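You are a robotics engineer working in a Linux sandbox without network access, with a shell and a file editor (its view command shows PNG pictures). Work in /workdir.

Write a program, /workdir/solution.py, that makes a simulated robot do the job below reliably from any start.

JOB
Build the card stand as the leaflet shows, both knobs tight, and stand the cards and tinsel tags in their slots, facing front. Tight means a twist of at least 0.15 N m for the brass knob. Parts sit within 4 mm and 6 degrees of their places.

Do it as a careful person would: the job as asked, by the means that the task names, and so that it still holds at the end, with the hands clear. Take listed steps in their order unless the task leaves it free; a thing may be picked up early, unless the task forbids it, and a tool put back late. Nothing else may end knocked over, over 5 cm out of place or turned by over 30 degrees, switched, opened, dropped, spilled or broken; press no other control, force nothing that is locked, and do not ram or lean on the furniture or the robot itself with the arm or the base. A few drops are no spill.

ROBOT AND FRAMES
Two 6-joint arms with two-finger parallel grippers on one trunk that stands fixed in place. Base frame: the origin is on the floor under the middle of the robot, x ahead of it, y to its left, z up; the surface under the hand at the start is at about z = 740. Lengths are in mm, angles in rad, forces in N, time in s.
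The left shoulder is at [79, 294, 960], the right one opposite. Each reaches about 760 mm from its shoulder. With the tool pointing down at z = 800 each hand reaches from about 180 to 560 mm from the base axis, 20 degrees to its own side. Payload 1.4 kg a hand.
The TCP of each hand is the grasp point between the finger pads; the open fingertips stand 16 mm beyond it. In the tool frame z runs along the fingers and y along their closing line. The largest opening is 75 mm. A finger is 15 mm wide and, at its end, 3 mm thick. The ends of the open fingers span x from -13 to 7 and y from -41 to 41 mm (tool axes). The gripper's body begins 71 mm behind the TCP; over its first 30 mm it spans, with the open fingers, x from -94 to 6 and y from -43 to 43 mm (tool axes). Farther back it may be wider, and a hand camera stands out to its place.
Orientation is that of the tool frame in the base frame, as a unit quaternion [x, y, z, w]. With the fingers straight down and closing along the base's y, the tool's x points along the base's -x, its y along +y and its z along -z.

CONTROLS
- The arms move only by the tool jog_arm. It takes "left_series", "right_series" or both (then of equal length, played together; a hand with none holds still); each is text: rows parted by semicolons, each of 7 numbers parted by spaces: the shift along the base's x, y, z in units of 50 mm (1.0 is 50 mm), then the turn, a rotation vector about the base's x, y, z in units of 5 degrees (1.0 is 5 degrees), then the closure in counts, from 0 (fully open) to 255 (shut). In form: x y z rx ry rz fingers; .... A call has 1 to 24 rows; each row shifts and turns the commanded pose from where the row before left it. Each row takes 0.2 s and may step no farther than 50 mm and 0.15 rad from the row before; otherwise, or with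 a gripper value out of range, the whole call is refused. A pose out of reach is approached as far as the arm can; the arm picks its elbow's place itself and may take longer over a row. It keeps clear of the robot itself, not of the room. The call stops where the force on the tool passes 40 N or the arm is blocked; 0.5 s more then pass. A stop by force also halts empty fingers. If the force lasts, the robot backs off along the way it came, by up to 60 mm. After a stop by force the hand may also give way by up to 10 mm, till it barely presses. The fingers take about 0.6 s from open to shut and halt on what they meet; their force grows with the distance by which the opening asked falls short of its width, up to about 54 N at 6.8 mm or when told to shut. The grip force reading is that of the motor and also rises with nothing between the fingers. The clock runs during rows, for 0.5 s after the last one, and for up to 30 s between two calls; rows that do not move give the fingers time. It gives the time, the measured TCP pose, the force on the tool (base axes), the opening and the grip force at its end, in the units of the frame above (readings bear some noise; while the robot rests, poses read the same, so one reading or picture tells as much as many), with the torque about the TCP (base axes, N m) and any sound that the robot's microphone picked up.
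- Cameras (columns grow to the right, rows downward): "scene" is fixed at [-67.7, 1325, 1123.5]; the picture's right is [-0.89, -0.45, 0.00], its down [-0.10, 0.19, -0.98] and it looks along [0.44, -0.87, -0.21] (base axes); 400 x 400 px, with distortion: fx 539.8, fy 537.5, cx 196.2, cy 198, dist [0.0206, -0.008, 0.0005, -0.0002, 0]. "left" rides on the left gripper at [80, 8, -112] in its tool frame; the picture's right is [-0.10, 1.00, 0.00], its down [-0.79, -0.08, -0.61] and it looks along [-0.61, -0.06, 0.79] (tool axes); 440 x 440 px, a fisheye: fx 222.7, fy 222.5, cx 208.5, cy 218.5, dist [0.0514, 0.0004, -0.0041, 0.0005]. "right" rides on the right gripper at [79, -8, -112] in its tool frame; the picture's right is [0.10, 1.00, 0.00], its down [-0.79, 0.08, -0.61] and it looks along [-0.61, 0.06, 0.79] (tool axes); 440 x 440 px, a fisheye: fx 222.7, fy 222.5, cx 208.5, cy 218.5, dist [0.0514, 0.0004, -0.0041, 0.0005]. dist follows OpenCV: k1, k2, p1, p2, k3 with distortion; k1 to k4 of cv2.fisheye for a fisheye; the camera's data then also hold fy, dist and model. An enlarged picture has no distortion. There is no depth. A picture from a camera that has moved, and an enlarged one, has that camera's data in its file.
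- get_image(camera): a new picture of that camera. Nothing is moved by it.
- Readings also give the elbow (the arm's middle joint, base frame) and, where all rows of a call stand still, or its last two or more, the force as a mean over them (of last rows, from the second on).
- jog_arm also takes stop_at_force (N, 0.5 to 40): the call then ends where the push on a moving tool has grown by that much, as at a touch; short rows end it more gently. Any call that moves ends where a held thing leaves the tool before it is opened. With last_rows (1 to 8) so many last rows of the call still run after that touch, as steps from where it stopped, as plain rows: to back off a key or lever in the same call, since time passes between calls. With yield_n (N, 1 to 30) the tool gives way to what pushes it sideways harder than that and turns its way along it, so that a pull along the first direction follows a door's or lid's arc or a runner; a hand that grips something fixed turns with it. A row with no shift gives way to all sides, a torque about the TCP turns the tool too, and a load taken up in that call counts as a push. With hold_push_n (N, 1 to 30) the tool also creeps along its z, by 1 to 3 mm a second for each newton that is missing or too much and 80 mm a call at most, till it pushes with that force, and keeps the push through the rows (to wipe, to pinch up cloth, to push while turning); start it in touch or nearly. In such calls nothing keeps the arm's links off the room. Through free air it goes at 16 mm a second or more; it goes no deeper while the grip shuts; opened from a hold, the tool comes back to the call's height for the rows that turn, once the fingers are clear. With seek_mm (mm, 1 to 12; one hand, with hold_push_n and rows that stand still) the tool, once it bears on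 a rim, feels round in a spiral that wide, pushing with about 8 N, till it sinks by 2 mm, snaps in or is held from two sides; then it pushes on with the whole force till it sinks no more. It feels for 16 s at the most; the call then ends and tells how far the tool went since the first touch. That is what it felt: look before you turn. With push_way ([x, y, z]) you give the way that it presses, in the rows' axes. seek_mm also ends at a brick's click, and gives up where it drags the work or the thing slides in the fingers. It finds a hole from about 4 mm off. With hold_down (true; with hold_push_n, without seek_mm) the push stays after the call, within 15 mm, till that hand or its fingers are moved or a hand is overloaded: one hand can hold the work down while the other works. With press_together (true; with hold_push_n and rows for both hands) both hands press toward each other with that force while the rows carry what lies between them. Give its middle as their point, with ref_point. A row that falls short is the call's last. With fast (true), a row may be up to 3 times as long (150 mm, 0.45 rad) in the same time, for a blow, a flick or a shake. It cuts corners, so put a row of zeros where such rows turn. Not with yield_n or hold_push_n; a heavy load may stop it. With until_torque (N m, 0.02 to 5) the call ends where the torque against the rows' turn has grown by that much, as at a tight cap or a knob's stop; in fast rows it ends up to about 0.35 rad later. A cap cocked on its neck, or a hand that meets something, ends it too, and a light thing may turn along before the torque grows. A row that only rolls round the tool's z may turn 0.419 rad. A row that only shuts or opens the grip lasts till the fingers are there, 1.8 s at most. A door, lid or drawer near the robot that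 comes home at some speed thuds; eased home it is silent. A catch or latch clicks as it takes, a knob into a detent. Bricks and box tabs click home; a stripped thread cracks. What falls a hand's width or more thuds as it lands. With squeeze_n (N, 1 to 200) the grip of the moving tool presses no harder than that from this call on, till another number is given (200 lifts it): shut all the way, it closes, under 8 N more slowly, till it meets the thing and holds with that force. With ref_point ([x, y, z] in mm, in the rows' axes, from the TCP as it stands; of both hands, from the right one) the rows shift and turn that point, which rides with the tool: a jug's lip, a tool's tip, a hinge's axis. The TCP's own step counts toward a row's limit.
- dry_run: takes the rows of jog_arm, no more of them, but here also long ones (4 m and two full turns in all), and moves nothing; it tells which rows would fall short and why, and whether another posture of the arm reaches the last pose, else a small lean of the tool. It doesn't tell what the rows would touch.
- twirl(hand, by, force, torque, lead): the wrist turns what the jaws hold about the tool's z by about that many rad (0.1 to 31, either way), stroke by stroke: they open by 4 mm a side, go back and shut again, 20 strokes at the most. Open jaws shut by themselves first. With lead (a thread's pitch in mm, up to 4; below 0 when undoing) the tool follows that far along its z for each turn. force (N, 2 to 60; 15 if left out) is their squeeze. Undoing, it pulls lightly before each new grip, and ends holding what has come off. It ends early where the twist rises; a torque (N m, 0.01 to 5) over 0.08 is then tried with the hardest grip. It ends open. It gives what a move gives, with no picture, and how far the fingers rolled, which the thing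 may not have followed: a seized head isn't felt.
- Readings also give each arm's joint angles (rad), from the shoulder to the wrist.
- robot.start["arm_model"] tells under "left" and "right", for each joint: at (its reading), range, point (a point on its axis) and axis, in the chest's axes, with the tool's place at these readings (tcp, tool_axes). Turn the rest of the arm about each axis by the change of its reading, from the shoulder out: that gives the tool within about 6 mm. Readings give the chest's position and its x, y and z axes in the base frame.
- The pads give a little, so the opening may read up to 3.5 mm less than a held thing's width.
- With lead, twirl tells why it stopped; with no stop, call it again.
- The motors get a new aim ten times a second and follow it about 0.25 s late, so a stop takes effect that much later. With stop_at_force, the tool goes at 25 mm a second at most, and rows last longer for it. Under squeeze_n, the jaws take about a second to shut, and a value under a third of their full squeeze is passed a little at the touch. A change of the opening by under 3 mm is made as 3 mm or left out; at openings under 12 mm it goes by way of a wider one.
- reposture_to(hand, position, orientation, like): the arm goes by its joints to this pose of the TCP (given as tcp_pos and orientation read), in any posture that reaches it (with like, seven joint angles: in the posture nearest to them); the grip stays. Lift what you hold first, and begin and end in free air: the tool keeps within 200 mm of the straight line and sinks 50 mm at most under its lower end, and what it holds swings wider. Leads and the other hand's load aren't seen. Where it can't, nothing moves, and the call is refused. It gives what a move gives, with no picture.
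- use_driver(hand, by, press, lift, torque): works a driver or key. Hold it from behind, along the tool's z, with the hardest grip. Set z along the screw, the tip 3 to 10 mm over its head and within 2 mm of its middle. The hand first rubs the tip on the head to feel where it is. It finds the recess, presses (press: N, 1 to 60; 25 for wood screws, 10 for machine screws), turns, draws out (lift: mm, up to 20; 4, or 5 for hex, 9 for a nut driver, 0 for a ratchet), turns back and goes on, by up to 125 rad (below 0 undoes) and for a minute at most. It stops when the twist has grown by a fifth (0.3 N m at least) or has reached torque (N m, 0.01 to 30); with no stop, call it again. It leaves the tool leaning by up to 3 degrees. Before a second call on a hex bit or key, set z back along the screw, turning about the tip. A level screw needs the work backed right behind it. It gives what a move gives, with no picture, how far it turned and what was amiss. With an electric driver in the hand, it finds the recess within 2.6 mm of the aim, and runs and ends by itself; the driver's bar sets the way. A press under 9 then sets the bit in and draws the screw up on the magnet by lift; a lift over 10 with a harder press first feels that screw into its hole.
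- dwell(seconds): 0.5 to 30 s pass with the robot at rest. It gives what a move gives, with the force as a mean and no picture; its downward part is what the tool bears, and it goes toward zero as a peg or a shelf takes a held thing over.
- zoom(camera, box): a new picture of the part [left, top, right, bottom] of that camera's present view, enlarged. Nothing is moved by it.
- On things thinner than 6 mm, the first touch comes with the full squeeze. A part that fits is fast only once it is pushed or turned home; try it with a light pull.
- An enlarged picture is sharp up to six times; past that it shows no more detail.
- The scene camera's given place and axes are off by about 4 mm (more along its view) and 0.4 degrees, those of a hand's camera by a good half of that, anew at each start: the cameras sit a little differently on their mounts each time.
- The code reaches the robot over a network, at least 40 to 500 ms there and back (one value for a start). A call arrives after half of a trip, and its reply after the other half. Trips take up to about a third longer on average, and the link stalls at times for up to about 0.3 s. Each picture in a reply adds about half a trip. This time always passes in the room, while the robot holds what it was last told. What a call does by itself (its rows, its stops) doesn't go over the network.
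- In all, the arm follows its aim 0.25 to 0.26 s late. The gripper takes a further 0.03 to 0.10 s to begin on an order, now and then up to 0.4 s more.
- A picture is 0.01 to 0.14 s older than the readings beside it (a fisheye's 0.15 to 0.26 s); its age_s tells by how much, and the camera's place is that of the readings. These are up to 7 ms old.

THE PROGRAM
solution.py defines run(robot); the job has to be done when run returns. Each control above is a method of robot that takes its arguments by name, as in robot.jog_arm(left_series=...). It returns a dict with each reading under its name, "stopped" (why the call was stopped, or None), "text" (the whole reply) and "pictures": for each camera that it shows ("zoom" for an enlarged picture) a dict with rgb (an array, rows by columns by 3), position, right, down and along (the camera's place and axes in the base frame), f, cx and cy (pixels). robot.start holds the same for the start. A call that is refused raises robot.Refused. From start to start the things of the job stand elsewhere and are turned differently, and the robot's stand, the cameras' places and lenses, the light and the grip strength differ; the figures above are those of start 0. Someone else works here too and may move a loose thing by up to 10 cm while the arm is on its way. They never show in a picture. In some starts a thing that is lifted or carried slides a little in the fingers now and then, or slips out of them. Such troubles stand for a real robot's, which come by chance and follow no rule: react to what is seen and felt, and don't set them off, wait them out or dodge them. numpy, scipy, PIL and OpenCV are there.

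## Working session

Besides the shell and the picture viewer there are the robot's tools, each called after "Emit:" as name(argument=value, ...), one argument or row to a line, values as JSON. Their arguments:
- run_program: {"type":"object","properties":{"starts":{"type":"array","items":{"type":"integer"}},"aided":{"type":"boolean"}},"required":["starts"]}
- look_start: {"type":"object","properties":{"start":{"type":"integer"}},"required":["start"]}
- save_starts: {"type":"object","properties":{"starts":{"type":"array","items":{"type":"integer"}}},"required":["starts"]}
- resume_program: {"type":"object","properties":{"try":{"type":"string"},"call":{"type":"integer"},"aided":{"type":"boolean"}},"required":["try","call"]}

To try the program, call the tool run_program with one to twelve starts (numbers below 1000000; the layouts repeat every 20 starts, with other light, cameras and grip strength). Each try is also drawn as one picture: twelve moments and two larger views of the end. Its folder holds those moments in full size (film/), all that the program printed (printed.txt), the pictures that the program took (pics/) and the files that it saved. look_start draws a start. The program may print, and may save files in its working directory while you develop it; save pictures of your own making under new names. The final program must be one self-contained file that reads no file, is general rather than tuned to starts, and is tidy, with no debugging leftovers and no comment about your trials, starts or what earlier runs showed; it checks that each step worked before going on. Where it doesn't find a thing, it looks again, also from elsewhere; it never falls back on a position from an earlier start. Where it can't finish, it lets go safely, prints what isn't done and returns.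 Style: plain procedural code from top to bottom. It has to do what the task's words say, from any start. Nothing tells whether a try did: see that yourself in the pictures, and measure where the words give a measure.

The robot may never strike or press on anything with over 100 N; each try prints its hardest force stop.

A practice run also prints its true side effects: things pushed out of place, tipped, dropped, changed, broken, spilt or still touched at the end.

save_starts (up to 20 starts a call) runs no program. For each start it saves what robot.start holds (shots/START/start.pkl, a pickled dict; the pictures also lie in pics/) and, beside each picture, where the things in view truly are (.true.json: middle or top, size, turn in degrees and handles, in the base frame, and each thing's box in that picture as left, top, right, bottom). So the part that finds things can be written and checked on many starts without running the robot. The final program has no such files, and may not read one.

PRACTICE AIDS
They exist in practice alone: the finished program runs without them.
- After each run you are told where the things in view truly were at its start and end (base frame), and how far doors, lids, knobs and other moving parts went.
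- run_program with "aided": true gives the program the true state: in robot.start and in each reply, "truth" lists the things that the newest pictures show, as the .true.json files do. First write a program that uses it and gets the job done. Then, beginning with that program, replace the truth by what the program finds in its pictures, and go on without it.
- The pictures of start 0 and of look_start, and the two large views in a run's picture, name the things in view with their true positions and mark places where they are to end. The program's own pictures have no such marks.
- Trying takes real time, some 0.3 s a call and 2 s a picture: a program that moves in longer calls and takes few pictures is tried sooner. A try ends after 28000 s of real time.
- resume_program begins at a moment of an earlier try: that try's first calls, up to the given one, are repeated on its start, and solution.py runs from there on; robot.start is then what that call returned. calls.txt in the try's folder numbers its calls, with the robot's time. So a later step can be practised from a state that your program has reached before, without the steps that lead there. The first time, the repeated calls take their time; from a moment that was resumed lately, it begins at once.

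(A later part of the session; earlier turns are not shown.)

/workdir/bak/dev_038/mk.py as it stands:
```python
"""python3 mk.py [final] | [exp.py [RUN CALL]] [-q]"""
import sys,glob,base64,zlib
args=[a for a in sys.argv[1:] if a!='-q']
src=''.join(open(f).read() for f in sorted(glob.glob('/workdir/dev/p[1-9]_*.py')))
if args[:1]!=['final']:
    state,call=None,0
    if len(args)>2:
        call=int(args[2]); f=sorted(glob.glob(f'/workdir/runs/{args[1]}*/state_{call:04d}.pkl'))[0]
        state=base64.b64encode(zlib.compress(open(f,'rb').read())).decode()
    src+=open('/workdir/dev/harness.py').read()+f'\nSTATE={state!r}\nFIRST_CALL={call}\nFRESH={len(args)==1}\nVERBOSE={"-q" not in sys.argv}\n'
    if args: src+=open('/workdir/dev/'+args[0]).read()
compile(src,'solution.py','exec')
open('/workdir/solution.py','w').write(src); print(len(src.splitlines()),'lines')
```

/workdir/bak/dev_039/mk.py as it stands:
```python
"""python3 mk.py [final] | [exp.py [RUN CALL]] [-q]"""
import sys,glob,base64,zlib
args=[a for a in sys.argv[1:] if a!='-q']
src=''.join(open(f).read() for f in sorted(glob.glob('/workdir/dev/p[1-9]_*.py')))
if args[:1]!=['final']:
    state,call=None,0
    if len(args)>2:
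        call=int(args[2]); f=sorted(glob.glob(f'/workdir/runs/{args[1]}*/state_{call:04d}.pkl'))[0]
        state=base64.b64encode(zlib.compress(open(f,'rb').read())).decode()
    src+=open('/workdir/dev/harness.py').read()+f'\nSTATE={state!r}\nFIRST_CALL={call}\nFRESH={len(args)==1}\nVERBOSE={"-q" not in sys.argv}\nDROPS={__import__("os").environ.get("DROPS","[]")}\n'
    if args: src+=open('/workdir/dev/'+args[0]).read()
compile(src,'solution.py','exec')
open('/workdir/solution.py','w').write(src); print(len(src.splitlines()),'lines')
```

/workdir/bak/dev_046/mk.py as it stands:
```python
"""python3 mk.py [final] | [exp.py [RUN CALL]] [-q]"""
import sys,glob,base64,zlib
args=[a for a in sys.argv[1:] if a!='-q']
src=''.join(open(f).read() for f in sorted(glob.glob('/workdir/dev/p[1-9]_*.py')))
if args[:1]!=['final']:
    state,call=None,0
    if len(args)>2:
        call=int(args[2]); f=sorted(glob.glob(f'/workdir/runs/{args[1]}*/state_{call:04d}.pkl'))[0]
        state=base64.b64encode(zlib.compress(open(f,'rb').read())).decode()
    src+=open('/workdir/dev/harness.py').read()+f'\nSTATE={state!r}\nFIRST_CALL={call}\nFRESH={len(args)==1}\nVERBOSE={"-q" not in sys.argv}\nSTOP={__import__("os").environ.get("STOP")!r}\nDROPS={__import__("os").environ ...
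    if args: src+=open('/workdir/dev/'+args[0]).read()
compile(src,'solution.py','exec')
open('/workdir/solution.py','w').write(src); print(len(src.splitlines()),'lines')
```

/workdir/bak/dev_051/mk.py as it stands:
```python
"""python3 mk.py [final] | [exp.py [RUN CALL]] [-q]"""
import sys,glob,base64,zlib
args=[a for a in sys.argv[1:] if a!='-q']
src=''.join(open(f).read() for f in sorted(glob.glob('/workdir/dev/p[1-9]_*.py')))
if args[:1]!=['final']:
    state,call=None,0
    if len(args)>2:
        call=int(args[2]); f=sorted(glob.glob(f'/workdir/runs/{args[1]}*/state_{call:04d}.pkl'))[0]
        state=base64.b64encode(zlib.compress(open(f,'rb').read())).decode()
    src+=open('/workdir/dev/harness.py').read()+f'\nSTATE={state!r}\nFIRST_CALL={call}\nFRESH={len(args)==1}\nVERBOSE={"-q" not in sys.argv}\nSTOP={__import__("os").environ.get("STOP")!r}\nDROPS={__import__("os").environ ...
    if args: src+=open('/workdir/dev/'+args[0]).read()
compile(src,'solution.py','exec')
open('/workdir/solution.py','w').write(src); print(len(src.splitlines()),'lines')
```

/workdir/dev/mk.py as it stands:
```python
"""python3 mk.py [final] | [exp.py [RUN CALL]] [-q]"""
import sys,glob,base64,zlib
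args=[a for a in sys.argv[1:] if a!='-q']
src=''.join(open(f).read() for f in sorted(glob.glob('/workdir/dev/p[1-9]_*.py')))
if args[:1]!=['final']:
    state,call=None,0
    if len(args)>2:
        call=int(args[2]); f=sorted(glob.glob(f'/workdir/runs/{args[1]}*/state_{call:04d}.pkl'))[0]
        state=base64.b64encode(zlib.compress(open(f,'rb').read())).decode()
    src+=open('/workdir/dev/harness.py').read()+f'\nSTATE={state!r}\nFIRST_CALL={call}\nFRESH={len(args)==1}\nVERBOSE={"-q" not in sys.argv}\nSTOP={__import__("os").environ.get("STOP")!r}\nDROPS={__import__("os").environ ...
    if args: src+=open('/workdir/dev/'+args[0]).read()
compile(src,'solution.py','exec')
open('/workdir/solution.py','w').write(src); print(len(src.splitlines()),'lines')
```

View /workdir/pics/a.png

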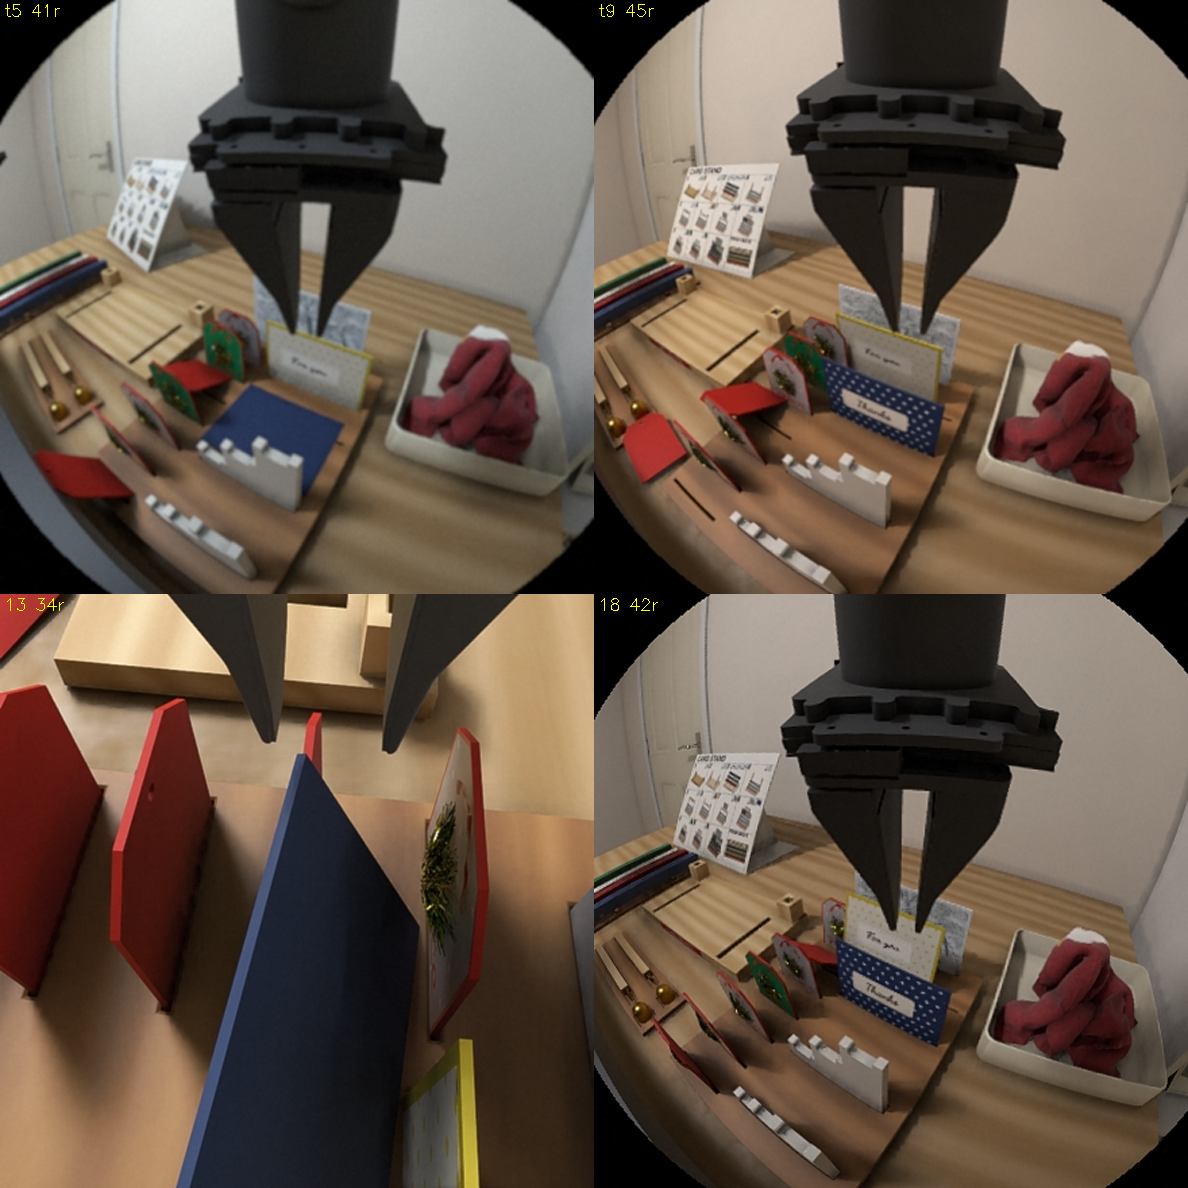

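```bash
cd /workdir/dev && python3 mk.py && wc -l /workdir/solution.py && df -h /workdir | tail -1
```

```text
2562 lines
2562 /workdir/solution.py
/dev/vda        252G  5.3G   76G   7% /
```

```bash
cd /workdir/dev && cat p9_run.py && cat p6_look.py
```

```text
# ---------------------------------------------------------------- the job

def build(undone):
    """Follows the leaflet, striking each step off the list when it has worked."""
    survey()
    sort_tags()
    steps = leaflet_steps()
    frame_steps, card_steps = steps[:10], steps[10:]
    now.steps = {step.name: step for step in steps}
    undone[:] = now.steps
    stops = stops_for_base()
    for step in frame_steps:
        if step.name == "bar":                           # the posts have gone in close behind the rails
            undone += [rail.name for rail in steps[2:5] if not try_to(confirm, rail.name, rail)]
        if not (try_to(do_first_step, step.name, step, stops) if step is steps[0] else try_to(do_step, step.name, step)):
            return
        undone.remove(step.name)
    home = pose_of("rack")
    try_to(slide_rack, "rack", shift(min(0, 235 - home[0, 3]), 0, 0) @ home)
    for step in card_steps:
        if not try_to(do_step, step.name, step):
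            break
        undone.remove(step.name)
    else:
        undone += [rail.name for rail in steps[2:5] if not try_to(press_home, "base", rail)]
        undone += [step.name for step in card_steps if not try_to(confirm, step.name, step)]
    clear_hands()
    if not try_to(slide_rack, "rack", home, 9):         # lifted, since its front may hang over the table's edge
        undone.append("putting the rack back")


def clear_hands():
    for hand in HANDS:
        if now.arms[hand].held:
            try_to(set_down, now.arms[hand].held, hand)


def run(robot):
    begin(robot)
    lay_out()
    undone = ["the whole stand"]
    try:
        build(undone)
    except Exception as trouble:
        print(trouble)
    clear_hands()
    for hand in HANDS:
        try_to(park, "base", hand)
    print("Not done: " + ", ".join(undone) if undone else "The stand is built and all cards and tags are in.")


# ---------------------------------------------------------------- looking

def zoom_box(lens, points, border=12):
    """The square of a camera's view that just holds these points, if it is worth enlarging."""
    size = lens["image"].shape[0]
    uv = np.clip(project(lens, points), 0, size)
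    side = int(max(np.ptp(uv, axis=0).max() + 2 * border, 80))
    left, top = (int(v) for v in np.clip((uv.min(0) + uv.max(0) - side) / 2, 0, size - side))
    return [left, top, left + side, top + side] if side < 245 else None


def take_picture(camera, points=None, border=12):
    """A picture from a camera, enlarged so that it just shows these points of the room."""
    part = points is not None and zoom_box(now.lenses[camera], apply(inv(pose_of(camera + " camera")), points), border)
    if part:
        return prepare(now.robot.zoom(camera=camera, box=part)["pictures"]["zoom"], now.gains[camera])
    return prepare(now.robot.get_image(camera=camera)["pictures"][camera], now.gains[camera])


def balance(camera, pic):
    """Sets the camera's gains by the colour of the table. Gives the picture anew."""
    eye = pose_of(camera + " camera")
    points = apply(inv(eye), now.rng.uniform((200, -500, TABLE_Z), (700, 600, TABLE_Z), (1500, 3)))
    uv = project(pic, points)
    bare = in_picture(pic, uv) & (cast(view_from(eye)[1], unit(points), eye[2, :3])[0] > np.linalg.norm(points, axis=1) - 1)
    now.gains[camera] = now.gains[camera] * WOOD / np.median(sample(pic, uv[None])[0][bare], axis=0)
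    return prepare(pic, now.gains[camera])


def corners_of(*names):
    return np.vstack([blocks_of([placed(name)])[:, 6:, :3].reshape(-1, 3) for name in names])


def view_from(camera_pose):
    """The names of the things, the scene in a camera's axes, and where up is."""
    names, scene = world_scene()
    return names, [(model, inv(camera_pose) @ T) for model, T in scene], camera_pose[2, :3]


def is_card(name):
    return now.things[name].kind.endswith(("card", "tag"))


def fit_thing(camera, pic, name, whole=False, extra=0.0):
    """Fits a thing (whole: with all that rides on it; the bar always with its posts) to a picture, without taking the result in."""
    names, scene, up = view_from(pose_of(camera + " camera"))
    group = [names.index(n) for n in riders(name) if whole or n == name or name == "bar" and now.things[n].kind == "post"]
    _, slope, cov = relation(name, camera + " camera")
    step, information, matched, weight = fit_model([pic], scene, group, up, cov + extra)
    index = group[0]
    scene[index] = scene[index][0], scene[index][1] @ step_pose(step)
    expected, seen = seen_colours(pic, scene, index, up)
    colour = colour_match(seen, expected).mean() if len(seen) > 8 else 0.5
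    return SimpleNamespace(name=name, slope=slope, cov=cov + extra, step=step, pose=pose_of(name) @ step_pose(step),
                           information=information, matched=matched, weight=weight, colour=colour, whole=whole and len(group) > 1,
                           merit=weight * (matched - 0.5) * colour,
                           good=matched > 0.45 and weight > 2 and colour > (0.1 if is_card(name) else 0.2))


def tempered(information, name, whole=False):
    """What is left of a fit's information when the errors of the models are allowed for.
    Pictures tell little of how a slim thing is turned about its own axis."""
    floor = spread(1.0, 0.4) if whole else spread(0.15, (0.08, 0.08, 30 if now.things[name].kind in ("post", "knob") else 0.08))
    return np.linalg.solve(2 * np.eye(6) + information @ floor, information)


def take_in(fit):
    prior, raw = fit.cov + spread(0.02, 0.01), fit.information + spread(1e-4, 1e-2)
    correct(fit.slope, fit.step + np.linalg.solve(raw, np.linalg.solve(prior, fit.step)), tempered(raw, fit.name, fit.whole))


def best_guess(camera, pic, name, guesses, beat=0.0, axis=None):
    """Fits a thing from each of these (parent, pose, covariance), and keeps the best fit if it is good enough,
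    and if the picture shows where the thing lies along this axis."""
    thing = now.things[name]
    best = beat, None, thing.parent, thing.pose, now.cov.copy()
    room = fixtures(riders(name) + ["rack"], now.furniture[:1 if name in HOLDERS else 4])      # the rack has slots
    for guess in guesses:
        put(name, *guess)
        fit = fit_thing(camera, pic, name, whole=True)
        own_share = guess[2] @ np.linalg.solve(fit.cov, fit.step)
        inside = gap(blocks_of([(MODELS[thing.kind], pose_of(name) @ step_pose(own_share))]), room) < -9
        shown = axis is None or np.linalg.solve(np.eye(6) + fit.cov @ fit.information, fit.cov)[axis, axis] < fit.cov[axis, axis] / 3
        if fit.good and fit.merit > best[0] and shown and not inside:
            best = fit.merit, fit, thing.parent, thing.pose, now.cov.copy()
    _, fit, thing.parent, thing.pose, now.cov = best
    if fit:
        now.cov[thing.at, thing.at] *= 3
        take_in(fit)
    return fit


def check_slots(camera, pic, name):
    """A beam's edges fit whichever way up it is, so this looks for the face whose middle line is dark."""
    names, scene, up = view_from(pose_of(camera + " camera"))
    (model, C), turns, darkness = scene[names.index(name)], (0, 180, 90, -90), []
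    middle = shift(0, 0, model["high"][2] / 2)
    for turn in turns:
        face = C @ middle @ turn_y(turn) @ (shift(0, 0, 11) if turn % 180 else middle)
        points = apply(face, [(x, s * y, 0) for y in (12, 21, 30, 50, 60, 70) for s in (-1, 1) for x in (-7, 7, -2, -1, 0, 1, 2)])
        uv = project(pic, points)
        shown = in_picture(pic, uv) & (cast(scene, unit(points), up)[0] > np.linalg.norm(points, axis=1) - 1)
        across = unit(project(pic, points[::7] + face[:3, 1]) - uv[::7])[:, ::-1] * (-1, 1)
        wide = np.abs(((uv[1::7] - uv[::7]) * across).sum(1)) > 5
        levels = sample(pic, uv.reshape(12, 7, 2)).sum(2)[shown.reshape(12, 7).all(1) & wide] + 60
        darkness.append(1 - np.median(levels[:, 2:].min(1) / levels[:, :2].min(1)) if len(levels) > 3 else 0.14)
    if max(darkness) > darkness[0] + 0.13:
        relabel(name, middle @ turn_y(turns[np.argmax(darkness)]) @ inv(middle))
        loosen(name, spread(2, 2))
        raise Trouble("the slots of the %s face another way" % name)


def measure(camera, pic, name, whole=False):
    """Corrects what is known of a thing from a picture, allowing for more play if it fits badly. Gives the fit."""
    thing, fit = now.things[name], fit_thing(camera, pic, name, whole)
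    if fit.matched < 0.66 and fit.weight > 5 and thing.parent != camera:      # a hand sees what it holds edge-on
        for scale in (2, 12) if thing.parent in HANDS else (2,):
            extra = scale * play_of(name)
            moved = fit_thing(camera, pic, name, whole, extra)
            if moved.good and moved.matched > max(fit.matched + 0.12, 0.72 * fit.good):
                loosen(name, extra)
                if name == "base" and riders(name)[1:]:
                    doubt_posture(camera, name, 3 * extra)
                fit = moved
                break
    long = thing.kind in BEAMS and holder_of(name) != "base" or thing.kind == "post" and thing.parent in HANDS
    if long and fit.weight > 6 and thing.parent != camera:
        # Long edges fit wherever along them the model lies, and the holding hand does not see the ends.
        slides = [(0, y, 0) for y in range(15, 91, 15)] if thing.kind in BEAMS else [(0, 0, z) for z in (4, 8)]
        doubt = spread((1, 8, 3), 1.5) if thing.kind in BEAMS else spread((1.5, 1.5, 2.5), 1.5)
        along = [(thing.parent, thing.pose @ shift(*np.multiply(way, s)), doubt) for way in slides for s in (-1, 1)]
        slid = best_guess(camera, pic, name, along, max(fit.merit, 0) + 1 + 0.04 * fit.weight, np.argmax(slides[0]))
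        if slid:
            say("   slid", name)
            return slid
    if fit.good:
        take_in(fit)
        if thing.kind in BEAMS and holder_of(name) != "base":
            check_slots(camera, pic, name)
    return fit


def ends_of(name):
    """The two points of a part's foot that have to meet its seat."""
    kind = now.things[name].kind
    half = min(MODELS[kind]["high"][1], 148 if kind == "bar" else 118)
    return np.array([(0, -half, 0), (0, half, 0)])


def doubt_about(names, information=0.0):
    """How unsure (mm) the ends of the first thing are against the others, or else in the room, given this further
    information on the steps of the things and of a camera."""
    poses, slopes = zip(*map(locate, names))
    cov = block_diag(np.vstack(slopes) @ now.cov @ np.vstack(slopes).T, spread(3, 0.5))
    cov = np.linalg.solve(np.eye(len(cov)) + np.dot(cov, information), cov)
    variances = []
    for end in ends_of(names[0]):
        point, slope = poses[0] @ shift(*end), np.zeros((3, len(cov)))
        slope[:, :6] = adjoint(shift(*-end))[:3]
        if len(names) > 1:
            k = 1 + np.argmin([np.linalg.norm((T - point)[:2, 3]) for T in poses[1:]])
            slope[:, 6 * k:6 * k + 6] = -adjoint(inv(point) @ poses[k])[:3]
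        variances.append(np.diag(slope @ cov @ slope.T) @ (1, 0.7, 0.3))
    return np.sqrt(np.mean(variances))


def choose_view(hand, names, points, stay, busy, lowest):
    """Joint angles at which the hand's camera, showing these points, tells most about the first thing's place among the others.
    It keeps away from the poses (busy) that the other hand is about to take, and looks down by at least so many degrees."""
    room, start = fixtures(), joints_now(hand)
    rival = np.concatenate([arm_blocks(other(hand))] + [blocks_of(arm_links(other(hand), joints_for(other(hand), T)[0], 44)) for T in busy])
    middle, mount, lens = points.mean(0), now.things[hand + " camera"].pose, now.lenses[hand]
    size, opening = np.linalg.norm(points - middle, axis=1).max(), now.arms[hand].opening
    candidates = [(0.0, start)] if stay and clearance(hand, start, opening, room, rival) > 20 else []
    for k in range(4000):
        azimuth, elevation, distance = now.rng.uniform((-115, lowest, 190), (115, 70, 270 + min(k / 6, 280)))
        pose = shift(*middle) @ turn_z(azimuth) @ turn_y(elevation) @ shift(-distance - 0.4 * size, 0, 0)
        pose = pose @ turn_y(90) @ turn_z(90) @ turn_x(-now.rng.uniform(12, 28)) @ turn_y(now.rng.uniform(-15, 15))
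        q, margin = joints_for(hand, pose @ inv(mount))
        if margin > 0.1 and clearance(hand, q, opening, room, rival) > 30:
            candidates.append((0.4 + np.linalg.norm((q - start) * LEVERS) / 1500, q))
            if len(candidates) == 24:
                break
    all_names, scene = world_scene()
    own = len(all_names) + 2 + 4 * HANDS.index(hand)
    best = np.inf, start
    for cost, q in candidates:
        scene[own:own + 4] = arm_links(hand, q, opening)
        camera = scene[own][1] @ mount
        view, seen = [(model, inv(camera) @ T) for model, T in scene], apply(inv(camera), points)
        part = np.array(zoom_box(lens, seen) or (0, 0, 440, 440))
        zoom, information = max(1, 330 / (part[2] - part[0])), np.zeros((6 * len(names) + 6,) * 2)
        for k, index in enumerate(map(all_names.index, names)):
            found = edge_points(lens, view, [index], camera[2, :3])
            if found:
                shown = np.all((found["uv"] > part[:2]) & (found["uv"] < part[2:]), axis=1)
                J = found["J"][shown] * zoom * np.sqrt(found["share"][shown, None])
                slope = np.hstack([np.eye(6, 6 * len(names), 6 * k), -adjoint(inv(view[index][1]))])
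                information += slope.T @ tempered(J.T @ J, names[k]) @ slope
        cost += 30 * np.mean(~in_picture(lens, project(lens, seen), 10)) + 7 * np.log(doubt_about(names, information) + 0.2)
        best = min(best, (cost, q), key=lambda b: b[0])
    return best[1]


def go_and_view(hand, names, points, stay=True, busy=(), lowest=5):
    """Takes the hand's camera to a good view, without disturbing the other arm."""
    for _ in range(3):
        view = choose_view(hand, names, points, stay, busy, lowest)
        if np.abs(view - joints_now(hand)).max() < 0.01:
            return
        path = find_path(hand, view, (28, 16))
        if path is not None:
            return follow(hand, path[1:])


# ---------------------------------------------------------------- finding things

def ways_to_lie(kind, leaning=()):
    """The poses in which a thing may rest over the table's origin, or lean by one of these angles."""
    if kind in HOLDERS:
        return [np.eye(4)]
    rests = []
    for turn in (0, 90, -90, 180) if kind in BEAMS else {"knob": (0, 90), "side": (90, -90, 0, *leaning)}.get(kind, (90, -90)):
        corners = apply(turn_y(turn), MODELS[kind]["blocks"][:, 6:, :3].reshape(-1, 3))
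        middle = (corners.min(0) + corners.max(0)) / 2
        rests.append(shift(-middle[0], -middle[1], -corners[:, 2].min()) @ turn_y(turn))
    return rests


def search(camera, pic, name, middle, reach, headings=np.arange(0, 360, 3), raised=0.0):
    """Looks for a thing anywhere within reach of a point; raised is how far over the table it may lie."""
    kind, eye = now.things[name].kind, pose_of(camera + " camera")
    group = [(MODELS[now.things[n].kind], inv(pose_of(name)) @ pose_of(n)) for n in riders(name)]
    seen_from = eye[:3, 3] - (*middle, TABLE_Z) if np.ptp(headings) < 90 else np.array([0, 0, 3000.0])
    rests, beam, found = [shift(0, 0, raised / 2) @ rest for rest in ways_to_lie(kind, (25, -25, 50, -50))], kind in BEAMS, []
    for rest in rests[:1] if beam else rests:
        pattern = template([(model, rest @ T) for model, T in group], seen_from)
        turns = headings[headings < 180] if beam else headings[::120 if rest[2, 2] > 0.9 else 10] if kind == "knob" else headings
        for score, T in search_plane(pic, eye, pattern, middle, reach, turns, 6):
            found += [(score, T, each) for each in (rests if beam else [rest])]
    found.sort(key=lambda guess: -guess[0])
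    doubt = spread((15, 15, 0.3 + raised / 2), (0.05 + raised / 6, 0.05 + raised / 6, 3))
    guesses = [(score, (None, T @ rest, adjoint(inv(rest)) @ doubt @ adjoint(inv(rest)).T)) for score, T, rest in found[:12]]
    first = [guess for score, guess in guesses if score > 0.9 * found[0][0]]
    others = [guess for score, guess in guesses[len(first):] if score > 0.6 * found[0][0]]
    here = fit_thing(camera, pic, name, whole=True)
    beat = here.good * here.merit * (1.3 if now.things[name].parent else 0.99)
    return best_guess(camera, pic, name, first, beat) or best_guess(camera, pic, name, others, beat) or here.good and measure(
        camera, pic, name, whole=True)


def holder_of(name):
    """The thing on the table, or the hand, that carries this one; or else itself."""
    parent = None if name in HANDS else now.things[name].parent
    return name if parent is None else holder_of(parent)


def refind(name):
    """Looks for a thing where it was and around there, from several places. One that was dropped has to show clearly,
    and from two places."""
    thing, holder, corners = now.things[name], holder_of(name), corners_of(name)
    lost, last_pose = now.cov[thing.at, thing.at][0, 0] > 400, thing.pose
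    for attempt in range(1, 9) if lost else range(4):
        free, aside = [hand for hand in HANDS if not now.arms[hand].held], now.rng.normal(0, (60, 120, 0)) * (attempt > 4)
        hand = sorted(free, key=lambda hand: -SIDE[hand] * corners[0, 1])[attempt // 2 % len(free)]
        points = np.vstack([corners + aside + np.multiply((x, y, 0), 45 * min(attempt, 3)) for x in (-1, 1) for y in (-1, 1)])
        loosen(holder, play_of(holder))
        if attempt:
            park(other(hand))
        go_and_view(hand, [name], points, attempt == 0, lowest=42 if attempt % 2 or lost else 5)
        pic = take_picture(hand, points, 40)
        if holder != "base":
            measure(hand, pic, "base", whole=True)
        if holder in HOLDERS:
            place = pose_of(holder)
            fit = measure(hand, pic, holder, whole=True)
            if not fit.good or fit.matched < 0.66:
                fit = search(hand, pic, holder, place[:2, 3], 130, heading(place) + np.arange(-30, 31, 3))
            if name != holder:
                fit = measure(hand, pic, name)
            if fit and fit.good and fit.matched > 0.62 - 0.06 * attempt:
                return
            if attempt == 0 or name == holder:
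                continue
        fit = search(hand, pic, name, points.mean(0)[:2], 130 + 50 * min(attempt, 3), raised=18)
        if fit and lost:
            go_and_view(hand, [name], corners_of(name), False, lowest=30)
            fit = measure(hand, take_picture(hand, corners_of(name), 30), name)
            say("   second look", fit.matched, fit.weight)
        if fit and (not lost or fit.good and fit.matched > 0.86 - 0.025 * attempt and fit.weight > 5):
            return
        if lost:
            put(name, None, last_pose, spread(30, 20))
    raise Trouble("cannot find the " + name)


def lay_out():
    """Enters all things, still out of sight, with the places that they have in their holders."""
    for k, kind in enumerate(["base", "rack", "post tray", "red rail", "green rail", "blue rail", "bar"]):
        add_thing(kind, kind, None, shift(3000 + 500 * k, 0, 0), spread(1, 1))
    in_slot = spread((0.6, 0.7, 0.3), (0.2, 2.0, 0.5))
    for k in range(2):
        add_thing("side %d" % k, "side", "rack", shift(80 * k, 0, 6), in_slot)
        add_thing("post %d" % k, "post", "post tray", shift(44 * k - 22, 99, 13) @ turn_x(90), spread((1, 0.5, 2), (0.3, 0.5, 1)))
        add_thing("knob %d" % k, "knob", "post tray", shift(22 - 44 * k, -136, 8), spread((1, 1, 0.5), (1, 1, 0.1)))
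    for k in range(7):
        add_thing("tag %d" % k, "white tag", "rack", shift(43 * k - 17.5, 123, 6) @ turn_y(-1), in_slot)
    for kind, x, y in (("navy card", 175, 0), ("yellow card", 230, 0), ("winter card", 292, 43)):
        add_thing(kind, kind, "rack", shift(x, y, 6), in_slot)


def survey():
    """Finds the base, the holders and the loose beams, from further places as long as one is missing."""
    tilts = np.arange(-30, 31, 3)
    wanted = {"base": ((500, 30), 180, tilts, 0), "rack": ((310, -340), 170, tilts, 0), "post tray": ((300, 80), 190, tilts, 0)}
    wanted.update({name: ((450, 300), 380, np.arange(0, 180, 3), 18) for name in BEAMS})
    views = [("left", (335, 130, 995), -15, 18, ["base"]), ("left", (380, 420, 995), 10, 15, BEAMS),
             ("right", (300, -330, 995), 0, 20, ["rack"]), ("right", (335, -130, 995), 20, 18, ["base", "post tray"]),
             ("left", (300, 180, 985), -30, 8, wanted), ("right", (400, -200, 985), 10, 25, wanted),
             ("left", (450, 330, 985), 20, 25, wanted), ("right", (260, -300, 975), -10, 8, wanted),
             ("left", (420, 100, 985), -20, 25, wanted), ("left", (300, 480, 975), 30, 10, wanted)]
    found, balanced = [], []
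    for k, (hand, place, yaw, pitch, names) in enumerate(views):
        if k > 3 and len(found) == len(wanted):
            break
        travel(hand, joints_for(hand, tool_pose(place, yaw, pitch, yaw))[0])
        pic = take_picture(hand)
        if hand not in balanced:
            pic = balance(hand, pic)
            balanced.append(hand)
        for name in found:
            if name not in BEAMS:
                measure(hand, pic, name, whole=True)
        found += [name for name in names if name not in found and search(hand, pic, name, *wanted[name])]
    if len(found) < len(wanted):
        raise Trouble("cannot find the " + ", ".join(name for name in wanted if name not in found))
    now.table_front = min(corners_of("rack", "post tray")[:, 0])
    now.furniture += [(LEAFLET, shift(*pose_of("base")[:3, 3])), (TUB, pose_of("rack"))]


def sort_tags():
    """Tells the three green tags from the four white ones by the share of green in their faces."""
    tags, shares, neither = ["tag %d" % k for k in range(7)], {}, 0.1
    for name in tags[3:] + tags * 2:
        if name in shares:
            continue
        go_and_view("right", [name], corners_of(*tags[tags.index(name):][:4]), False)
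        pic = take_picture("right")
        measure("right", pic, "rack", whole=True)
        names, scene, up = view_from(pose_of("right camera"))
        for tag in tags:
            expected, seen = seen_colours(pic, scene, names.index(tag), up, 1000)
            face = seen[expected[:, 2] > 0.6 * expected[:, 0]] + 10
            if len(face) > 120 and unit(inv(scene[names.index(tag)][1])[:3, 3])[0] < -0.3:
                shares[tag] = max(shares.get(tag, 0), np.mean(face[:, 1] > 1.6 * face[:, 0]))
        values = np.array([shares.get(tag, neither) for tag in tags])
        say("   greenness", 10 * values)
        if np.sum(values > neither) == 3 or np.sum(values < neither) == 4:
            break
    for k in np.argsort(values)[-3:]:
        now.things[tags[k]].kind = "green tag"
```

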